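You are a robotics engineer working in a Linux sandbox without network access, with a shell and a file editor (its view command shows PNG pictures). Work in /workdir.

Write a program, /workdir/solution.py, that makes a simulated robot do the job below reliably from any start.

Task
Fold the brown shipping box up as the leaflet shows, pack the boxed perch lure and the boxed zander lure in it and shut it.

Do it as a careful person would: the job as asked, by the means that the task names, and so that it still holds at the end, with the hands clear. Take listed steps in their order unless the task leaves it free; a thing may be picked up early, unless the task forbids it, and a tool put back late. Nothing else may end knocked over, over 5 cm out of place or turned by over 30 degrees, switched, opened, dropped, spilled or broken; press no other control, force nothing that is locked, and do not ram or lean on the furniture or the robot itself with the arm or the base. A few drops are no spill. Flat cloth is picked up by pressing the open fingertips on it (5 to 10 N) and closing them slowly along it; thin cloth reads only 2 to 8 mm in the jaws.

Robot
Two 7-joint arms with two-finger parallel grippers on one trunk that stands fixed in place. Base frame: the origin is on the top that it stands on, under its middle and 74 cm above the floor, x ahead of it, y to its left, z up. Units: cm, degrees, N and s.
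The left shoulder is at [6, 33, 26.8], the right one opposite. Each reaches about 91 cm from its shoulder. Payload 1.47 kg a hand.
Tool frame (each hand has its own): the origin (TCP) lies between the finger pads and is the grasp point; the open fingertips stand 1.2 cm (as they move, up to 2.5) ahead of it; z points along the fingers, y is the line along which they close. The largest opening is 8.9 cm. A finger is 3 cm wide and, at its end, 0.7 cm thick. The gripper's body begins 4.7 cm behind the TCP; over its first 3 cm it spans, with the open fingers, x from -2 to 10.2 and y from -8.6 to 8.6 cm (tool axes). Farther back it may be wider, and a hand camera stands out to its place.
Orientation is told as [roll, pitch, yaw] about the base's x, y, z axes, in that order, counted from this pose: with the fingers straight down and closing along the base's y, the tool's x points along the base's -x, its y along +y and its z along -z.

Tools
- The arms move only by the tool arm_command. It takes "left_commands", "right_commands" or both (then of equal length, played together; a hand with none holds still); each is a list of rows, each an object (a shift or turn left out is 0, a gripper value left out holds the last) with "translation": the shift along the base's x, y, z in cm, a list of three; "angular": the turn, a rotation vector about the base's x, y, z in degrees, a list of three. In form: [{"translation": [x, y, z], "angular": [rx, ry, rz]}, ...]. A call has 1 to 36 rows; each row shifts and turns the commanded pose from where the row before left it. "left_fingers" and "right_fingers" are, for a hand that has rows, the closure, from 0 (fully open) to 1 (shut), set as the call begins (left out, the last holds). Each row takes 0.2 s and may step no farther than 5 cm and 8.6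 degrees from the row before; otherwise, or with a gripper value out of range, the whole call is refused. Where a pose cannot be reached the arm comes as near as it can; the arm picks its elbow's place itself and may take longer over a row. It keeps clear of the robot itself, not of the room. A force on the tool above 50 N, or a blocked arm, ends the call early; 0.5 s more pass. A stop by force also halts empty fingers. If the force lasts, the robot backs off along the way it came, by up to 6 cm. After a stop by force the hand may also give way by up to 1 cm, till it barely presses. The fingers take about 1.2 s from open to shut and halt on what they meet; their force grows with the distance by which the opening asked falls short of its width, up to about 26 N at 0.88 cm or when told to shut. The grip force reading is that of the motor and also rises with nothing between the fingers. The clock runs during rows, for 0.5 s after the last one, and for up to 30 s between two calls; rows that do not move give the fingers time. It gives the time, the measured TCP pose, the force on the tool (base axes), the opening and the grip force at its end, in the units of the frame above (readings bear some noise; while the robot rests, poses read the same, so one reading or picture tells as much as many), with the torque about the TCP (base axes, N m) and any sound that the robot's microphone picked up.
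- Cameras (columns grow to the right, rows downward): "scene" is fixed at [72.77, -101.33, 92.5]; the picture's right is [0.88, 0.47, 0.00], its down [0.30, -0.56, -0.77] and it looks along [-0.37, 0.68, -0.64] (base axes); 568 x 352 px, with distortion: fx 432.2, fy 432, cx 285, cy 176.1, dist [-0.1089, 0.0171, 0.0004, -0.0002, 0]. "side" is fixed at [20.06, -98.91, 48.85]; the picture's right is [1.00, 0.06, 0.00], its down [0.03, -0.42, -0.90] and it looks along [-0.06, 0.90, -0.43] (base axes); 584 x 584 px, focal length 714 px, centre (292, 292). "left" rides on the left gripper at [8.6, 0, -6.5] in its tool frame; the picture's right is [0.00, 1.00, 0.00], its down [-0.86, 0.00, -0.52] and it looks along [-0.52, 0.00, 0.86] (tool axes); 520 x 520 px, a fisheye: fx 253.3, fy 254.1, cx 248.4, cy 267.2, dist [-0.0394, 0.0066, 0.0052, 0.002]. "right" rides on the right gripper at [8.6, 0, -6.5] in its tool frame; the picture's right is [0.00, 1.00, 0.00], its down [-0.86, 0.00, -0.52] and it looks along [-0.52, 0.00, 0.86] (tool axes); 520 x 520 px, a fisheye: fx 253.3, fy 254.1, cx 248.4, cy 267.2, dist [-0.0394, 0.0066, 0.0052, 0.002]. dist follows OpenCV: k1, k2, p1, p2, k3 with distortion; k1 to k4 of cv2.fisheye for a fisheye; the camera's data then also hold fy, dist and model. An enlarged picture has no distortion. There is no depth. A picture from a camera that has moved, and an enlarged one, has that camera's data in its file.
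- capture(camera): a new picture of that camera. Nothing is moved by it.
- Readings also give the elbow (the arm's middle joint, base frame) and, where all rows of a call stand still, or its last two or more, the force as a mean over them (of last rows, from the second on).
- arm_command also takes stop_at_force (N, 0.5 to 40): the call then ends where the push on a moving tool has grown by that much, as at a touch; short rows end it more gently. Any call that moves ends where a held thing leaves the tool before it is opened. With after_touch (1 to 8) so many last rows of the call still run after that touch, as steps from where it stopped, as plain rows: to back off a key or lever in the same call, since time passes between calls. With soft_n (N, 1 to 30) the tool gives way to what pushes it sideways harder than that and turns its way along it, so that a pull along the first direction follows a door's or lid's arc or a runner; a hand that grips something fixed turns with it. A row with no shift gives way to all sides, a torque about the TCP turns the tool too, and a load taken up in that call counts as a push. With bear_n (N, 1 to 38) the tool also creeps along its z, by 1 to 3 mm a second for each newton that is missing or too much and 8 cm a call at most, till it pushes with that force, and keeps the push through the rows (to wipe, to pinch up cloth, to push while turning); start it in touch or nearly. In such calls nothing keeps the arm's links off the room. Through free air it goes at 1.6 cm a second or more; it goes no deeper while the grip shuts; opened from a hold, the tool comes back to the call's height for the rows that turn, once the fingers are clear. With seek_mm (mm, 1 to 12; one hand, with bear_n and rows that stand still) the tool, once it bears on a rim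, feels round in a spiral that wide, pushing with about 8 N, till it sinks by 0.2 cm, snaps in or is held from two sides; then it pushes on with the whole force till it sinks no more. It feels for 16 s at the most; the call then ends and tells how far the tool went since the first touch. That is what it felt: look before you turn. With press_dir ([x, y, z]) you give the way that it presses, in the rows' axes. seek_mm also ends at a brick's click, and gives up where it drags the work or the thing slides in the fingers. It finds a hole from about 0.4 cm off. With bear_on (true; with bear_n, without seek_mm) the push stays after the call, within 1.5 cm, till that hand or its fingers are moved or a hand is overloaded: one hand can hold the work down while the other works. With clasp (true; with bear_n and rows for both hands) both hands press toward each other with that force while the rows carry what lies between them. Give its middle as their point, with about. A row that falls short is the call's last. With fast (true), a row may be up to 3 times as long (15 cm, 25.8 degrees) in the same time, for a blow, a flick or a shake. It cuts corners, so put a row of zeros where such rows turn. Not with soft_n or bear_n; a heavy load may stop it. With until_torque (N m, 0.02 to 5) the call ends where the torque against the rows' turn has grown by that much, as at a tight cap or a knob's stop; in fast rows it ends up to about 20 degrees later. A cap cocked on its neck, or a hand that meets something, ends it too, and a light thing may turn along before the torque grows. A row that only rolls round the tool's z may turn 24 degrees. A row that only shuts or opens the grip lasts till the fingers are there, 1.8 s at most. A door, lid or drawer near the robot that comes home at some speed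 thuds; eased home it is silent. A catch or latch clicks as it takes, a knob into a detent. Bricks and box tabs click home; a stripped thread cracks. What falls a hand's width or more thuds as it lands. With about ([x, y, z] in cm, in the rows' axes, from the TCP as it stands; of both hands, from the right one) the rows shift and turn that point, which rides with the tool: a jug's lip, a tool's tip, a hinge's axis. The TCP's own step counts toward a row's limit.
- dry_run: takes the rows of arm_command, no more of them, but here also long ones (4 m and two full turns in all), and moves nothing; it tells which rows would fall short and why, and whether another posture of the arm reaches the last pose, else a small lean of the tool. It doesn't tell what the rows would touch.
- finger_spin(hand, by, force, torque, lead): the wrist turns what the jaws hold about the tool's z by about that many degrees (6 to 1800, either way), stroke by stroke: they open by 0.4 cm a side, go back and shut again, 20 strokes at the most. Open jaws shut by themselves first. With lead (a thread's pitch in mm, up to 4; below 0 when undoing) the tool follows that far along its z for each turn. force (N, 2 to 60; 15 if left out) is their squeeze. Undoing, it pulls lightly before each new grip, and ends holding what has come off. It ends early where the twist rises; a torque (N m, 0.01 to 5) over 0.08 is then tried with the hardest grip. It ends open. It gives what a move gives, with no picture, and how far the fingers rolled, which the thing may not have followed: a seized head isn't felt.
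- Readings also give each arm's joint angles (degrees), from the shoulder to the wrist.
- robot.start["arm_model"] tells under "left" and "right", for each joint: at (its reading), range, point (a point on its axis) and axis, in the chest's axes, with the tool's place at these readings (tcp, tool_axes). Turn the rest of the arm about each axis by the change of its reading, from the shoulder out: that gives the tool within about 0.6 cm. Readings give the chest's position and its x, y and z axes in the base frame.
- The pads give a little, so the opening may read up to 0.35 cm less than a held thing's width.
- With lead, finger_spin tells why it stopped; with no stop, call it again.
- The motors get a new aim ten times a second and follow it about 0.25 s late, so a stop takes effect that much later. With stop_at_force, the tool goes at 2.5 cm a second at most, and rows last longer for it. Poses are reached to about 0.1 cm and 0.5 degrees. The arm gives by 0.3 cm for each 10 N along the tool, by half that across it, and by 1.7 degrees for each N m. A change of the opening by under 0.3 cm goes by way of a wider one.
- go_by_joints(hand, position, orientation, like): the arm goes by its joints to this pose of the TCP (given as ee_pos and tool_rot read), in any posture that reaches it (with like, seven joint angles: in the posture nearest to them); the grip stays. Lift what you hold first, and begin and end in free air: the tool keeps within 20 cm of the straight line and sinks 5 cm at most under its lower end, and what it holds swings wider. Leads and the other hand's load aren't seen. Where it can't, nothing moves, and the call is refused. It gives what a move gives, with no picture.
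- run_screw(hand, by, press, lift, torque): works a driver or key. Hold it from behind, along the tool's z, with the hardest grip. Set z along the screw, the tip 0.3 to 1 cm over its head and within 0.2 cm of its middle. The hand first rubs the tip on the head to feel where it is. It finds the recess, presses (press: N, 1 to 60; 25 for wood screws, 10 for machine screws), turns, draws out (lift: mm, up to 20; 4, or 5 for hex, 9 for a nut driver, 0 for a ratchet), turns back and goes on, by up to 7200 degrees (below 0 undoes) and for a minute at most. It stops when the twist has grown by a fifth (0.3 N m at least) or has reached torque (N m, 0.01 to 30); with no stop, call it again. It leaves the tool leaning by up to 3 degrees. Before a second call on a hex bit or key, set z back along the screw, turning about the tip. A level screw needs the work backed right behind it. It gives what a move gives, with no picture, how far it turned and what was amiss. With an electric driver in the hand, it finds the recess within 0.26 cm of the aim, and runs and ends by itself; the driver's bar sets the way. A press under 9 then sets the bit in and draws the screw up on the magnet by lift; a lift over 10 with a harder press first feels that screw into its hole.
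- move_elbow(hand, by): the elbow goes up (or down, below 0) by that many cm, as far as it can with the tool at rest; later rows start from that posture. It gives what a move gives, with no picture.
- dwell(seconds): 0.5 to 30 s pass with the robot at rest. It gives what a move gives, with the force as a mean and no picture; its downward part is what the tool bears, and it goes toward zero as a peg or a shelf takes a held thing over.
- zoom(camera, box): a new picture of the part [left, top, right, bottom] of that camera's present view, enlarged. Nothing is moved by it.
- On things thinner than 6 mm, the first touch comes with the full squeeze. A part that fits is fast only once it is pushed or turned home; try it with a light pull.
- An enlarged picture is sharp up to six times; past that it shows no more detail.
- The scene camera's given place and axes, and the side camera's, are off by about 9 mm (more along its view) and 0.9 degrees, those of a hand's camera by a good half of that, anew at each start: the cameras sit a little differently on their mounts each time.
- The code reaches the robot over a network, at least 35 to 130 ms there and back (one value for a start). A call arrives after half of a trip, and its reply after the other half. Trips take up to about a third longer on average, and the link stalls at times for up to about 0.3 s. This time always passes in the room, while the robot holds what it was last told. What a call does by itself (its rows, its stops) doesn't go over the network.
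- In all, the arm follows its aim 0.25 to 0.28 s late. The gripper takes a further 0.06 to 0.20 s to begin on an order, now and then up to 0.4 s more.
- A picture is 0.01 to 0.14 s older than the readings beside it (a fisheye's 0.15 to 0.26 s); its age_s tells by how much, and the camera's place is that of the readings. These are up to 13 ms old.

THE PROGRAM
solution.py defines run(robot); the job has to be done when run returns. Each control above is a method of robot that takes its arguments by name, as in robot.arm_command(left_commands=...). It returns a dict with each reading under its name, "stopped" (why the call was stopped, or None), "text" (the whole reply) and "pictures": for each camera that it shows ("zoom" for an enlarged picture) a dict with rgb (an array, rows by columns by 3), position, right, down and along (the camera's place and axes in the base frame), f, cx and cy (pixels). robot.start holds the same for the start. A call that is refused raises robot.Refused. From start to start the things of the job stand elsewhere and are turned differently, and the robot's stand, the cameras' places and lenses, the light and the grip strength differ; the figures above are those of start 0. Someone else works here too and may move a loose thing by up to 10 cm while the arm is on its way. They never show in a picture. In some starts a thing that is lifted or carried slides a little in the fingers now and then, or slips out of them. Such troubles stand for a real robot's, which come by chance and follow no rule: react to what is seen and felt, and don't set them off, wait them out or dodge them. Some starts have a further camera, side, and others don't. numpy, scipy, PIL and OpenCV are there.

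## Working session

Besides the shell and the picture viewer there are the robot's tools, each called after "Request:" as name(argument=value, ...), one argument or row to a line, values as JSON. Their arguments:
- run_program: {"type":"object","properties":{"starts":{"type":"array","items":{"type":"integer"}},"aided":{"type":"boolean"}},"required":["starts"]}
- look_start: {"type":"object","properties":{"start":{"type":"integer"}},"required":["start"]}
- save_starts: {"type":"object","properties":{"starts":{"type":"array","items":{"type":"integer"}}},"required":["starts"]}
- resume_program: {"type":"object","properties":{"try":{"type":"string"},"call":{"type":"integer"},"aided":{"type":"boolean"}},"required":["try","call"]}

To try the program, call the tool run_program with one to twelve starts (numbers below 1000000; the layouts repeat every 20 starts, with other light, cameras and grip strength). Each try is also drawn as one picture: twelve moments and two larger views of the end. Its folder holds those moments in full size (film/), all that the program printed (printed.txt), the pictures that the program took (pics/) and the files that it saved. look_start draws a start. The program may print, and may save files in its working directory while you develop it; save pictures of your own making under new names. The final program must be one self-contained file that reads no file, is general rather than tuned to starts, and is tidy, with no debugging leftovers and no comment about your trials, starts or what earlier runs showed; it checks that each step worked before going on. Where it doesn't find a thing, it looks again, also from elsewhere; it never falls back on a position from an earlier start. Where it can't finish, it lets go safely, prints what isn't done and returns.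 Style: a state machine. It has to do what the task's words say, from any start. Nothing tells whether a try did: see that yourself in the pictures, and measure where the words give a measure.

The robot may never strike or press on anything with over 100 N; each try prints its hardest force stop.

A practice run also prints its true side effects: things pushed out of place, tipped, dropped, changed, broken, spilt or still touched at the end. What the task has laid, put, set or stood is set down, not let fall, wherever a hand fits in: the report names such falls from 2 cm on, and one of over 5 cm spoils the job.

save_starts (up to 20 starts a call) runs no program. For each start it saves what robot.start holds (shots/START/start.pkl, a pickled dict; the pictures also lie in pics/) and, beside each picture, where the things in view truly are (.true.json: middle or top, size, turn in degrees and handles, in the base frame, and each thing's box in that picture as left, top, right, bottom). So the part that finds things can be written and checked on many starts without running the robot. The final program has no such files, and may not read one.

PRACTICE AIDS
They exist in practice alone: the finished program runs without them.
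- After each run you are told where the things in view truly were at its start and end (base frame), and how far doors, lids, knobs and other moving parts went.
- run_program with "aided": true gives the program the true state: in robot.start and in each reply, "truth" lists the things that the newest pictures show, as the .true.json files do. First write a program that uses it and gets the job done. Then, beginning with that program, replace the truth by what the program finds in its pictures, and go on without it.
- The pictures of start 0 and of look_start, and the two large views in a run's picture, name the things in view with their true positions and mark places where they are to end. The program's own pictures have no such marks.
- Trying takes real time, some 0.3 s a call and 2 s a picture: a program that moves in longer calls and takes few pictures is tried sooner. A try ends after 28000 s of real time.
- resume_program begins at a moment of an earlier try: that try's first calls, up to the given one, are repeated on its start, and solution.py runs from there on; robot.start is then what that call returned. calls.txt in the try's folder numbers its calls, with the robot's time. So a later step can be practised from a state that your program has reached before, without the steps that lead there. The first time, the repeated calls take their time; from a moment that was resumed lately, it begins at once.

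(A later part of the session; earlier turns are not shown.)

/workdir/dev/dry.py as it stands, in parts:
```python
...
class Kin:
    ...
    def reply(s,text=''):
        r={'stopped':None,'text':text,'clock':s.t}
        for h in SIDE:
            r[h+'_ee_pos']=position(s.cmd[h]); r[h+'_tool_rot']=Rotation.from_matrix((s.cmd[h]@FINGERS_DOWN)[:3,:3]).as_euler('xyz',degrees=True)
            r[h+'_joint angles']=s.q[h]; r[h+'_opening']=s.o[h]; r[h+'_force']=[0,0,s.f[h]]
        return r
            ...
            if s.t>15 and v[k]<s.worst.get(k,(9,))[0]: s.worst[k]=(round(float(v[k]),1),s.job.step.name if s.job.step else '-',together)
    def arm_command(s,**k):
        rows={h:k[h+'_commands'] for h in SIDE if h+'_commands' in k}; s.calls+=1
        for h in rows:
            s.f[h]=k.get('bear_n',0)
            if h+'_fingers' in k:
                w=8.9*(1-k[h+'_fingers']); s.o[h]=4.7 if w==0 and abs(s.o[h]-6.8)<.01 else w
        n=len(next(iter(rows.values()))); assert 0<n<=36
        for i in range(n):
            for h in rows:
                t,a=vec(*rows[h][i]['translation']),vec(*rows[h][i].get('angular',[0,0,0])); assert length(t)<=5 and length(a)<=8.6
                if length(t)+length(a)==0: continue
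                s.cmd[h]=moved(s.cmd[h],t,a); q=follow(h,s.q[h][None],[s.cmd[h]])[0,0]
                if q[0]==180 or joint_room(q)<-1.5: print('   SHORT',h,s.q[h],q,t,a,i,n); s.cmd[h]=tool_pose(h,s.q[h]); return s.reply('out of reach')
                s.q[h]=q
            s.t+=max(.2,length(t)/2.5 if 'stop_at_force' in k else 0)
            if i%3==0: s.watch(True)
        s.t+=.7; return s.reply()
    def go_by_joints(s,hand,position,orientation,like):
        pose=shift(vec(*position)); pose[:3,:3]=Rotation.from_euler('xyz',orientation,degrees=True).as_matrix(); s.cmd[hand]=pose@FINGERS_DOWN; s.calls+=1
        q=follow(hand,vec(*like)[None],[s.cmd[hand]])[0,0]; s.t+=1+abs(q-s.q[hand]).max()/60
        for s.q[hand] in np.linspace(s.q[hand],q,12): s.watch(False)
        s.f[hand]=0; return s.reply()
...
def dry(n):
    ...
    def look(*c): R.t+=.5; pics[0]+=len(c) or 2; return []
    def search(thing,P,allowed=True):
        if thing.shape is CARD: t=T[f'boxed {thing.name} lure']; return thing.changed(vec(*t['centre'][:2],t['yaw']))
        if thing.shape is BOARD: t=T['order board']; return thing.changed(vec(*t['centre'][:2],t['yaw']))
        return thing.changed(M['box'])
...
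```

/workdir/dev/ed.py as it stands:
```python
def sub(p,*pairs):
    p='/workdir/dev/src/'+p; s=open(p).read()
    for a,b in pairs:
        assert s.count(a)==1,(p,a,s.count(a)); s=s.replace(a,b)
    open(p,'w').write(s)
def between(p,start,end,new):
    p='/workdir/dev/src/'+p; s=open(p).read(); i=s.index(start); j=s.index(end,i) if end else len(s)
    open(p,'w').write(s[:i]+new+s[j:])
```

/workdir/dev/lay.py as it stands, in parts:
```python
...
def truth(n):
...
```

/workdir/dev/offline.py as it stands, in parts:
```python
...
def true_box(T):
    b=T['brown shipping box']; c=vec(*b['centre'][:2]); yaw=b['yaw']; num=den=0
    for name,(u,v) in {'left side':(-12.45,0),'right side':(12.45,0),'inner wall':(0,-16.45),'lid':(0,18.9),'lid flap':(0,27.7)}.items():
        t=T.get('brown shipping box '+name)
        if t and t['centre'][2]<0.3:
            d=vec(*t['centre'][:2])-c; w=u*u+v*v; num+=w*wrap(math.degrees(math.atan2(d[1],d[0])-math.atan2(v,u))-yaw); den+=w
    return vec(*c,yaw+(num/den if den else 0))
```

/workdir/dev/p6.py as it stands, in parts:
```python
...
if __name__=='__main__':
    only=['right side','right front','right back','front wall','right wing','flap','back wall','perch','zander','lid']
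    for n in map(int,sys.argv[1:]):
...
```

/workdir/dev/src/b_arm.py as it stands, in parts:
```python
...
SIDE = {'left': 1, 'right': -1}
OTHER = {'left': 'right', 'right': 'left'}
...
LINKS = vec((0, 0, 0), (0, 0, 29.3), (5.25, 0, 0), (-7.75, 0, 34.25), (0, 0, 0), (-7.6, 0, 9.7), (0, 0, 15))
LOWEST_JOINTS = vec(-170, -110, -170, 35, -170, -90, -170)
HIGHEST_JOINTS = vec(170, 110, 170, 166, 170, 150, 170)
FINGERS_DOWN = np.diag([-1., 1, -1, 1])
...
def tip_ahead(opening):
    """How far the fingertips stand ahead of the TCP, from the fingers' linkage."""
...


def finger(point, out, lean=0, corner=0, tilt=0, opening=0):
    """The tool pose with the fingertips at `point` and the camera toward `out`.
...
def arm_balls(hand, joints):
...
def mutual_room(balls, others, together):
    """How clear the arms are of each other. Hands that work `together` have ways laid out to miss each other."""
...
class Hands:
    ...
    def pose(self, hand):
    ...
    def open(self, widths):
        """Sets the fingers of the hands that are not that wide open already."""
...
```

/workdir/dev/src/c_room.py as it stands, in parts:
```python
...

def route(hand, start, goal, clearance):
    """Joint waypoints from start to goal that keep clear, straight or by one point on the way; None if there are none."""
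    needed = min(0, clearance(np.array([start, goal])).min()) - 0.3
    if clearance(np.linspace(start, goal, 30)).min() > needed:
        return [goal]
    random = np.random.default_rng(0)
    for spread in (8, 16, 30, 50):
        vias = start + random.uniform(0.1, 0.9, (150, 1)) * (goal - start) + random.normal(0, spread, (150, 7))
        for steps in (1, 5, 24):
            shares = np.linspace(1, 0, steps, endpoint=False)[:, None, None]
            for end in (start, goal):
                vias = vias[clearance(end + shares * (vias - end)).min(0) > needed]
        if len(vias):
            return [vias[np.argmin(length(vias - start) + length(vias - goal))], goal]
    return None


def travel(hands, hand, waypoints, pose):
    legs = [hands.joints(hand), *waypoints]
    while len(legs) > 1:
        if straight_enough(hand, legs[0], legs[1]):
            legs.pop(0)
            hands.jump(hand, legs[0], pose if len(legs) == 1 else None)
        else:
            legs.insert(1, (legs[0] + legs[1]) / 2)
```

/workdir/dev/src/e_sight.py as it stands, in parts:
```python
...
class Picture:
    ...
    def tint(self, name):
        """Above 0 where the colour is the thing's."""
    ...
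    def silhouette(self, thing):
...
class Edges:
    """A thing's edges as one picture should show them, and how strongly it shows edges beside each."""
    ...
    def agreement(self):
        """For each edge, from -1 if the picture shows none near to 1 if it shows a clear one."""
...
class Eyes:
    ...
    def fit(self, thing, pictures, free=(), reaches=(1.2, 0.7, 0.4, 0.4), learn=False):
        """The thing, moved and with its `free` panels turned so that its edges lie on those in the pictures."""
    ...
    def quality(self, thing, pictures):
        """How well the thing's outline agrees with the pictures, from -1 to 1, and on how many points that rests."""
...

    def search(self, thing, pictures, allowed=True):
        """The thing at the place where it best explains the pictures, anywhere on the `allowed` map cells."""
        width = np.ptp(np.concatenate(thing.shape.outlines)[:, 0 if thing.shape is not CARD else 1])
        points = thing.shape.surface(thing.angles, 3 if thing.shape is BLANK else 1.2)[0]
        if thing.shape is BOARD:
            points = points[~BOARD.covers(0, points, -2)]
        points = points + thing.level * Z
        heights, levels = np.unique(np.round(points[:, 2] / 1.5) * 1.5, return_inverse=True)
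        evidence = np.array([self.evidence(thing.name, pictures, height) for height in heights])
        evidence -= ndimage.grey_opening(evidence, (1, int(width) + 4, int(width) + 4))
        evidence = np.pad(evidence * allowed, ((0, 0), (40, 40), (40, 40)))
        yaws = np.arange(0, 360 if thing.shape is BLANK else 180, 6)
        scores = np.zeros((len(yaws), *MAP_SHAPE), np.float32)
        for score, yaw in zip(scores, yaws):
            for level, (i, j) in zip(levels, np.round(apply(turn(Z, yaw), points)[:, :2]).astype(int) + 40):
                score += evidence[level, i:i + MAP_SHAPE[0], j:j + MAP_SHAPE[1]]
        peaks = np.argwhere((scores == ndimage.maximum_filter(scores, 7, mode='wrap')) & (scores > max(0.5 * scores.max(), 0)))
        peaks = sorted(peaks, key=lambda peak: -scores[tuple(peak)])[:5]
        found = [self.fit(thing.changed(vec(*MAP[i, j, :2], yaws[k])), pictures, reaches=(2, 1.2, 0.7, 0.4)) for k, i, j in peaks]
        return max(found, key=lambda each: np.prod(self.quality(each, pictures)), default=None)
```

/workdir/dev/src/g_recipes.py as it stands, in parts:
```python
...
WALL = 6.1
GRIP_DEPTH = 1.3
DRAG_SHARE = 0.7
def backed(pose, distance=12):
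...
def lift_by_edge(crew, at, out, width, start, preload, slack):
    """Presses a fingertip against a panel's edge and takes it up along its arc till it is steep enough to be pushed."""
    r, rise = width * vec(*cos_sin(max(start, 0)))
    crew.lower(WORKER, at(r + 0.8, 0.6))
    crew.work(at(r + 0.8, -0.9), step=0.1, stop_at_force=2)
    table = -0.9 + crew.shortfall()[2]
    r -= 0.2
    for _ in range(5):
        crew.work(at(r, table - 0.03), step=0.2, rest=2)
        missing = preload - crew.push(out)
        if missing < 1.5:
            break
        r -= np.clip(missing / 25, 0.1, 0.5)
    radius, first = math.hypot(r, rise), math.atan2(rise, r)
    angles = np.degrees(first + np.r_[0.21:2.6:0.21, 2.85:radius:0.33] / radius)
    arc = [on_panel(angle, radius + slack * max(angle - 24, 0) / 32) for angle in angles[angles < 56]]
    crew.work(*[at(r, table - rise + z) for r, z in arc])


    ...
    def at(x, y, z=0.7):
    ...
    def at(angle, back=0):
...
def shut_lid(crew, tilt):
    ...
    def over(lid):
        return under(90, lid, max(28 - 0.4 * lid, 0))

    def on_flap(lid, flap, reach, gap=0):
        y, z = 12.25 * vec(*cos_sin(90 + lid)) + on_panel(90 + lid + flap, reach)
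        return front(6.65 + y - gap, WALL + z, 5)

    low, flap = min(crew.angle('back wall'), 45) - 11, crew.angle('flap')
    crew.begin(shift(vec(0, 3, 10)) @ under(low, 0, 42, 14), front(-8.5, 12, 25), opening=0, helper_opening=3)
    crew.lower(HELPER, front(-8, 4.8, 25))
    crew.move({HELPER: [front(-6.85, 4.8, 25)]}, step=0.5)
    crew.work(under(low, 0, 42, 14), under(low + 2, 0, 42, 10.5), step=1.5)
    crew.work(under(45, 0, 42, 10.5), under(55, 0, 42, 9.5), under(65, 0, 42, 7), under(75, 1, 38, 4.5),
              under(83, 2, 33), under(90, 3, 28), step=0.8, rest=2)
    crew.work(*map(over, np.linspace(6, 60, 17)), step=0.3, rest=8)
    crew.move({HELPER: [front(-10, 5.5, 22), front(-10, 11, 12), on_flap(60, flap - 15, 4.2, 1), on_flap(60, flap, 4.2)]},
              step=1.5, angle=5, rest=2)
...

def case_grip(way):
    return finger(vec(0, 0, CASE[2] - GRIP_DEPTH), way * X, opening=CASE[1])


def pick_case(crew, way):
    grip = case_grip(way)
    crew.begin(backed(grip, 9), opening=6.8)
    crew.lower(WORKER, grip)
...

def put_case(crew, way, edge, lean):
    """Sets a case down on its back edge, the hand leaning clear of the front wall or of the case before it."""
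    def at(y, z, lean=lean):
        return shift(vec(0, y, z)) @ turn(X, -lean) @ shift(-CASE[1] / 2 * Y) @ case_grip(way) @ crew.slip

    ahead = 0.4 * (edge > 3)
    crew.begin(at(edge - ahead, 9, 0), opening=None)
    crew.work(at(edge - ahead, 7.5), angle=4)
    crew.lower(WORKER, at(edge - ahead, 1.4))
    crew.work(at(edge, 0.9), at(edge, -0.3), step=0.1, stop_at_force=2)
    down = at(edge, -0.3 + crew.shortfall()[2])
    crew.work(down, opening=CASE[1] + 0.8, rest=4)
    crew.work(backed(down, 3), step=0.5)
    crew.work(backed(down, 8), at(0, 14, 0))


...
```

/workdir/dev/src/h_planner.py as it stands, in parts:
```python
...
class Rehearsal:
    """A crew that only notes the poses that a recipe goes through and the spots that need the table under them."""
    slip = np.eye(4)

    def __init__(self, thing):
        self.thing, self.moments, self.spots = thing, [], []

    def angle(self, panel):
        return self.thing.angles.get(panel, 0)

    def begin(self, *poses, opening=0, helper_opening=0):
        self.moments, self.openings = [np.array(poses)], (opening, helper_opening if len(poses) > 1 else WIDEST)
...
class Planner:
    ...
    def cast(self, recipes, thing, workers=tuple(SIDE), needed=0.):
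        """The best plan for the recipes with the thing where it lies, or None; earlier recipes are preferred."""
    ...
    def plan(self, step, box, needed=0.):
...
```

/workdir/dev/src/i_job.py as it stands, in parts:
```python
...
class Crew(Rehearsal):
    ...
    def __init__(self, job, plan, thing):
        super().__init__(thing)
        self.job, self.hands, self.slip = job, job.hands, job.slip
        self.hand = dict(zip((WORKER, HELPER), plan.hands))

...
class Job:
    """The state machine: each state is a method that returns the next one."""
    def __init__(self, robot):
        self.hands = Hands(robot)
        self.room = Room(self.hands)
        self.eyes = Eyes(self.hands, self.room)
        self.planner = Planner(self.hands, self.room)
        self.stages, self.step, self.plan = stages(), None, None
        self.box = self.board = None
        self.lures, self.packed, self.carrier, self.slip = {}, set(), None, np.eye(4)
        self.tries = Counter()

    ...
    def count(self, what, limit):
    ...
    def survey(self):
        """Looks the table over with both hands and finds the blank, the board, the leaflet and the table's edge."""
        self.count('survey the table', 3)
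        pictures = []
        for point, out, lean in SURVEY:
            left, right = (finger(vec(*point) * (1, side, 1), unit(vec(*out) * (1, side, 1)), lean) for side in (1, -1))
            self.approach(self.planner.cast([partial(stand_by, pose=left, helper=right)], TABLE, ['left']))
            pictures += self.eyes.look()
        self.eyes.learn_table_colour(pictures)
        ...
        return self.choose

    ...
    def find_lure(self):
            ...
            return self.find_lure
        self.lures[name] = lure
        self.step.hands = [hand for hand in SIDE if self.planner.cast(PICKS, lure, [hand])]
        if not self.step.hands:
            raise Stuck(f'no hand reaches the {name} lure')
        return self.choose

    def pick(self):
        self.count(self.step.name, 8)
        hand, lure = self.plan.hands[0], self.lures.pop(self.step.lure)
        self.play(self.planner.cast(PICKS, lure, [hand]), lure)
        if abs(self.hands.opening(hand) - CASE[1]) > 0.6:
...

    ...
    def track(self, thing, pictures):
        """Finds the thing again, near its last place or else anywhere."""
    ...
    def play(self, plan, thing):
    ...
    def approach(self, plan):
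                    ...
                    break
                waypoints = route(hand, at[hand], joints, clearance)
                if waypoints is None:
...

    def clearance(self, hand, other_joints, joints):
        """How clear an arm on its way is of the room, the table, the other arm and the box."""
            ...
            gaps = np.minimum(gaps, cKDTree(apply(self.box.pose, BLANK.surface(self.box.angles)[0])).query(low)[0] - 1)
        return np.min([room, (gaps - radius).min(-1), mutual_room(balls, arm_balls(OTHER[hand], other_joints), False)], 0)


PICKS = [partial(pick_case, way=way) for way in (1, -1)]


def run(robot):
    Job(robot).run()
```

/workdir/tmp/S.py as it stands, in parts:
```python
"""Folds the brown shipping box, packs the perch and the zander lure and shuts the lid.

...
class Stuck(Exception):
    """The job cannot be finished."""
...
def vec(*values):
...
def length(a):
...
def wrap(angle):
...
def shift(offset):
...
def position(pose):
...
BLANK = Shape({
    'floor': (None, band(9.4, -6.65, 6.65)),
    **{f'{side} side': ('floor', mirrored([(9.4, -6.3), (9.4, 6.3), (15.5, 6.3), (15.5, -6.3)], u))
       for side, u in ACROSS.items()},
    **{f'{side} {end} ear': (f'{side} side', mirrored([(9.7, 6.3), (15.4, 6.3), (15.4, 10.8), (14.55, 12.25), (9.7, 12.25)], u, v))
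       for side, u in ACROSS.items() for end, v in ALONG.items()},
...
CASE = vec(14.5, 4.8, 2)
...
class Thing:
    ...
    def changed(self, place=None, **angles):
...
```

```bash
cd /workdir/dev; python3 - <<'E'
from ed import *
sub('b_arm.py',('vec(-170, -110, -170, 35,','vec(-170, -110, -170, 55,'))
between('c_room.py','def route(','def travel','''def route(start, goal, clearance):
    """Joint waypoints from start to goal that keep clear, by two points on the way at most; None if there are none."""
    lacking = np.minimum(clearance(np.array([start, goal])), 0)

    def free(starts, ends):
        (starts, ends), live = np.broadcast_arrays(starts, ends), np.arange(max(len(starts), len(ends)))
        for steps in (1, 5, 30):
            joints = starts[live] + np.linspace(1, 0, steps, endpoint=False)[:, None, None] * (ends - starts)[live]
            nearness = np.clip(1.3 - length(joints[..., None, :] - (start, goal)) / 40, 0, 1)
            live = live[(clearance(joints) > nearness @ lacking - 0.3).all((0, 2))] if len(live) else live
        return live

    if len(free(start[None], goal[None])):
        return [goal]
    random = np.random.default_rng(0)
    for spread in (8, 16, 25, 35, 50):
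        vias = start + random.uniform(0, 1, (200, 1)) * (goal - start) + random.normal(0, spread, (200, 7))
        a, b = (vias[part.ravel()] for part in np.meshgrid(free(start[None], vias), free(goal[None], vias)))
        shortest = np.argsort(length(a - start) + length(b - a) + length(goal - b) + 40 * (a != b).any(1))[:200]
        for n in shortest[free(a[shortest], b[shortest])]:
            return [a[n], b[n], goal][int(np.array_equal(a[n], b[n])):]
    return None


''')
sub('i_job.py',('route(hand, at[hand], joints, clearance)','route(at[hand], joints, clearance)'),
('''np.min([room, (gaps - radius).min(-1), mutual_room(balls, arm_balls(OTHER[hand], other_joints), False)], 0)''',
 '''np.stack([room, (gaps - radius).min(-1), mutual_room(balls, arm_balls(OTHER[hand], other_joints), False)], -1)'''),
('self.job, self.hands, self.slip = job, job.hands, job.slip','self.job, self.hands = job, job.hands'),
('self.lures, self.packed, self.carrier, self.slip = {}, set(), None, np.eye(4)','self.lures, self.packed, self.carrier = {}, set(), None'),
('''        self.lures[name] = lure
        self.step.hands = [hand for hand in SIDE if self.planner.cast(PICKS, lure, [hand])]
        if not self.step.hands:
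            raise Stuck(f'no hand reaches the {name} lure')
        return self.choose
''','''        for slant in (0, 20, -20):
            picks = [partial(pick_case, way=way, slant=slant) for way in (1, -1)]
            self.step.hands = [hand for hand in SIDE if self.planner.cast(picks, lure, [hand], 0.5)]
            if self.step.hands:
                self.step.recipes = [partial(recipe, slant=slant) for recipe in self.step.recipes]
                self.lures[name] = lure, picks
                return self.choose
        raise Stuck(f'no hand reaches the {name} lure')
'''),
('''        hand, lure = self.plan.hands[0], self.lures.pop(self.step.lure)
        self.play(self.planner.cast(PICKS, lure, [hand]), lure)''','''        hand, (lure, picks) = self.plan.hands[0], self.lures.pop(self.step.lure)
        self.play(self.planner.cast(picks, lure, [hand]), lure)'''),
('''PICKS = [partial(pick_case, way=way) for way in (1, -1)]


''',''))
sub('h_planner.py',('''    slip = np.eye(4)
''',''))
sub('g_recipes.py',('GRIP_DEPTH = 1.3','GRIP_DEPTH = 1.4'),
('''def case_grip(way):
    return finger(vec(0, 0, CASE[2] - GRIP_DEPTH), way * X, opening=CASE[1])


def pick_case(crew, way):
    grip = case_grip(way)
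''','''def case_grip(way, slant):
    """The grip across a case's middle, with the camera one `way` along it and the hand slanting along it."""
    return finger(vec(0, 0, CASE[2] - GRIP_DEPTH + abs(slant) / 55), way * X, slant, opening=CASE[1])


def pick_case(crew, way, slant):
    grip = case_grip(way, slant)
'''),
('def put_case(crew, way, edge, lean):','def put_case(crew, way, edge, lean, slant=0):'),
('case_grip(way) @ crew.slip','case_grip(way, slant)'))
sub('e_sight.py',('''    def search(self, thing''','''    def measure(self, thing, pictures, panels):
        """The thing with these panels at the angles that best explain the pictures."""
        for panel in panels:
            expected = thing.angles.get(panel, 0)
            angles = np.r_[expected, -8:130:6]
            scores = [self.likeness(thing.changed(**{panel: angle}), pictures) - abs(angle - expected) / 30 for angle in angles]
            thing = thing.changed(**{panel: angles[np.argmax(scores)]})
        return self.fit(thing, pictures, list(panels), (0.5, 0.4, 0.3))

    def likeness(self, thing, pictures):
        """How well the pictures show the thing's edges, and its colour within its outline."""
        score = 0
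        for picture in pictures:
            colour = np.clip(picture.tint(thing.name) * 15, -1, 1) * picture.clear
            pixels_per_cm = picture.shot['f'] / length(position(picture.pose) - position(thing.pose))
            score += Edges(thing, picture, 0.4).agreement().sum() + (colour * picture.silhouette(thing)).sum() / pixels_per_cm ** 2
        return score

    def search(self, thing'''))
E
cat > hook.py <<'E'
import pickle, time, os
np.set_printoptions(precision=1, suppress=True, linewidth=200)
CHEAT = True
NAMES = {'lid flap': 'flap', 'right lid wing': 'right wing', 'left lid wing': 'left wing'}
def short(n): return n if n in ('lid', 'flap') else ''.join(w[0] for w in n.split())
class Spy:
    def __init__(s, robot):
        s.r, s.start, s.Refused, s.truth, s.n, s.job, s.clock = robot, robot.start, robot.Refused, {}, 0, None, 0
        s.log = open('log.txt', 'w'); s.note(robot.start); s.looks = 0; s.fresh = set()
    def note(s, r):
        s.clock = r.get('clock', s.clock)
        for t in r.get('truth') or []:
            n = t['name'].replace('brown shipping box ', ''); s.truth[NAMES.get(n, n)] = t
    def say(s, *a): print(f'{s.n:3d} {s.clock:5.0f}', *a, file=s.log, flush=True)
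    def angles(s): return {n: t['now'] for n, t in s.truth.items() if 'now' in t}
    def place(s, n='brown shipping box'): t = s.truth[n]; return vec(*t['centre'][:2], t['yaw'])
    def __getattr__(s, tool):
        def call(**k):
            try: r = getattr(s.r, tool)(**k)
            except s.Refused as e: s.n += 1; s.say(tool, 'REFUSED', e); raise
            s.n += 1; s.note(r)
            if tool in ('arm_command', 'go_by_joints', 'dwell'):
                hs = [h for h in SIDE if h + '_commands' in k or k.get('hand') == h or tool == 'dwell']; out = ''
                frame = np.linalg.inv(s.frame) if hasattr(s, 'frame') else np.eye(4)
                for h in SIDE:
                    F = frame[:3, :3] @ vec(*r[h + '_force']); pose = shift(vec(*r[h + '_ee_pos']))
                    pose[:3, :3] = Rotation.from_euler('xyz', r[h + '_tool_rot'], degrees=True).as_matrix(); o = float(np.clip(r[h + '_opening'], 0, 8.9))
                    tip = position(frame @ backed(pose @ FINGERS_DOWN, -tip_ahead(o)))
                    if h in hs and tool != 'dwell' or length(F) > 2.5: out += f' {h[0]}{"*" * (h in hs)} tip{tip} F{F} o{o:.1f}'
                    if tool == 'go_by_joints' and h in hs: out += f' q{np.round(r[h + "_joint angles"]).astype(int)} dq{np.abs(vec(*r[h + "_joint angles"]) - k["like"]).max():.0f}'
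                extra = [l for l in r['text'].split('\n') if not l.startswith(('left_', 'right_', 'chest', 'clock', 'truth')) and len(l) < 400 and l.strip()]
                s.say(tool[:3], *[f'{a}={k[a]}' for a in ('stop_at_force', 'bear_n') if a in k], out, r.get('heard') or '', *extra[:3] * (bool(r['stopped']) or 'reach' in r['text']))
            if tool == 'dry_run' and 'fall short' in r['text']: s.say('dry_run', r['text'][:500])
            return r
        return call
def watched(robot):
    spy = Spy(robot); job = spy.job = Job(spy); look, measure, play, track = job.eyes.look, job.eyes.measure, job.play, job.track
    def state():
        return f'{spy.place()} ' + ' '.join(f'{short(n)}={a:.0f}' for n, a in sorted(spy.angles().items()) if abs(a) > 1.5) if 'brown shipping box' in spy.truth else ''
    def my_look(*cameras):
        P = look(*cameras); spy.looks += 1
        shots = [(p.hand, {k: (cv2.imencode('.png', np.asarray(v))[1] if k == 'rgb' else v) for k, v in p.shot.items()}) for p in P]
        pickle.dump(dict(shots=shots, reading={k: v for k, v in job.hands.reading.items() if k != 'pictures'}, truth=dict(spy.truth), errors=dict(job.eyes.errors), colour=job.eyes.table_colour,
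                         box=job.box and (job.box.place, dict(job.box.angles)), step=job.step and job.step.name, call=spy.n), open(f'look{spy.looks:03d}.pkl', 'wb'))
        spy.say(f'look{spy.looks}', state()); return P
    def my_measure(thing, P, panels):
        got = measure(thing, P, panels); true = spy.angles()
        line = 'measure ' + ' '.join(f'{short(n)} {got.angles[n]:.0f}/{true.get(n, np.nan):.0f}' for n in panels); spy.say(line); print('   ', line, '|', state())
        return got.changed(**{n: a for n, a in true.items() if n in panels}) if CHEAT else got
    def my_track(thing, P):
        before = thing.place
        try: track(thing, P)
        finally:
            n = 'brown shipping box' if thing.shape is BLANK else f'boxed {thing.name} lure'
            if n in spy.truth:
                e = wrap(thing.place - spy.place(n)); e[2] = e[2] if thing.shape is BLANK else (e[2] + 90) % 180 - 90
                spy.say('track', thing.name, 'moved', wrap(thing.place - before), 'error', e, 'quality %.2f %d' % job.eyes.quality(thing, P), 'BIG' * bool(length(e[:2]) > .35 or abs(e[2]) > 1.6))
    def my_play(plan, thing):
        if plan:
            f = getattr(plan.recipe, 'func', plan.recipe).__name__; kw = getattr(plan.recipe, 'keywords', {})
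            rank = [i for i, r in enumerate(job.step.recipes) if r is plan.recipe] if job.step else ''
            line = f'PLAY {f} {job.step.name if job.step else ""} {rank} {plan.hands[0]} {"".join("!" if j[5] < 0 else "." for j in plan.joints)} at {thing.place} score {plan.score:.1f} cpu {time.process_time():.0f}'
            spy.say(line); print(spy.n, line); spy.frame = thing.pose
        play(plan, thing)
    job.eyes.look, job.eyes.measure, job.play, job.track = my_look, my_measure, my_play, my_track
    global print
    plain = print
    def print(*a, **k):
        plain(*a, **k)
        if 'file' not in k and str(a[0]).startswith(('Setback', 'Not', 'Cannot')): spy.say(*a)
    return spy, job
LIMIT = 9
def run(robot):
    spy, job = watched(robot); count = job.count
    def limited(what, limit):
        if job.tries['recover'] + len(job.planner.failed) >= LIMIT: raise Stuck('dev limit')
        count(what, limit)
    job.count = limited
    job.run(); job.eyes.look()
E
sed -i 's/^LIMIT = 9/LIMIT = 3/' hook.py; (timeout 280 python3 dry.py 2 > ../tmp/d1.txt 2>&1 &) ; timeout 280 python3 dry.py 5 > ../tmp/d2.txt 2>&1; sleep 5; cat ../tmp/d1.txt ../tmp/d2.txt; ./build.sh dev/hook.py
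```

```text
5 cpu 111s robot 864s calls 313 pics 95 rs:l! SLIDE:l(36,24,-34) ls:l! lbei:l! rbei:l SLIDE:l!(36,21,156) rfei:l! lfei:l fw:l f:r rw:l! SLIDE:l(39,21,126) lw:r! SLIDE:l(27,9,-4) bw:l pick:r! pl:r pick:r! zl:r l:l <<The box is folded, packed and shut.>> 
     {}
1798 solution.py
```

```bash
cd /workdir; ls dev dev/src; wc -l dev/src/*.py; cat dev/build.sh
```

```text
dev:
build.sh
dry.py
e1.py
e10.py
e11.py
e12.py
e13.py
e14.py
e15.py
e16.py
e17.py
e18.py
e19.py
e2.py
e20.py
e21.py
e22.py
e23.py
e24.py
e25.py
e26.py
e3.py
e4.py
e5.py
e6.py
e7.py
e8.py
e9.py
ed.py
f1.py
f2.py
f3.py
f4.py
f5.py
f6.py
fake.py
hook.py
ik.py
k1.py
kin.py
lay.py
lib.py
mk.sh
mkonly.sh
offline.py
p1.py
p10.py
p11.py
p12.py
p13.py
p14.py
p15.py
p2.py
p3.py
p4.py
p5.py
p6.py
p7.py
p8.py
p9.py
s1.py
sim.py
src
survey.py
t1.py
t2.py
t3.py
v1.py
v2.py
v3.py
v4.py
v5.py
v6.py
v7.py
vis0.py

dev/src:
a_geometry.py
b_arm.py
c_room.py
d_things.py
e_sight.py
f_survey.py
g_recipes.py
h_planner.py
i_job.py
  130 dev/src/a_geometry.py
  224 dev/src/b_arm.py
   90 dev/src/c_room.py
  115 dev/src/d_things.py
  267 dev/src/e_sight.py
   46 dev/src/f_survey.py
  296 dev/src/g_recipes.py
  260 dev/src/h_planner.py
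  273 dev/src/i_job.py
 1701 total
#!/bin/bash
cd /workdir; python3 - "$@" <<'P'
import sys,glob
open('solution.py','w').write('\n\n'.join(open(f).read().strip('\n')+'\n' for f in sorted(glob.glob('dev/src/*.py'))+sys.argv[1:]))
P
python3 -m py_compile solution.py && wc -l solution.py
```

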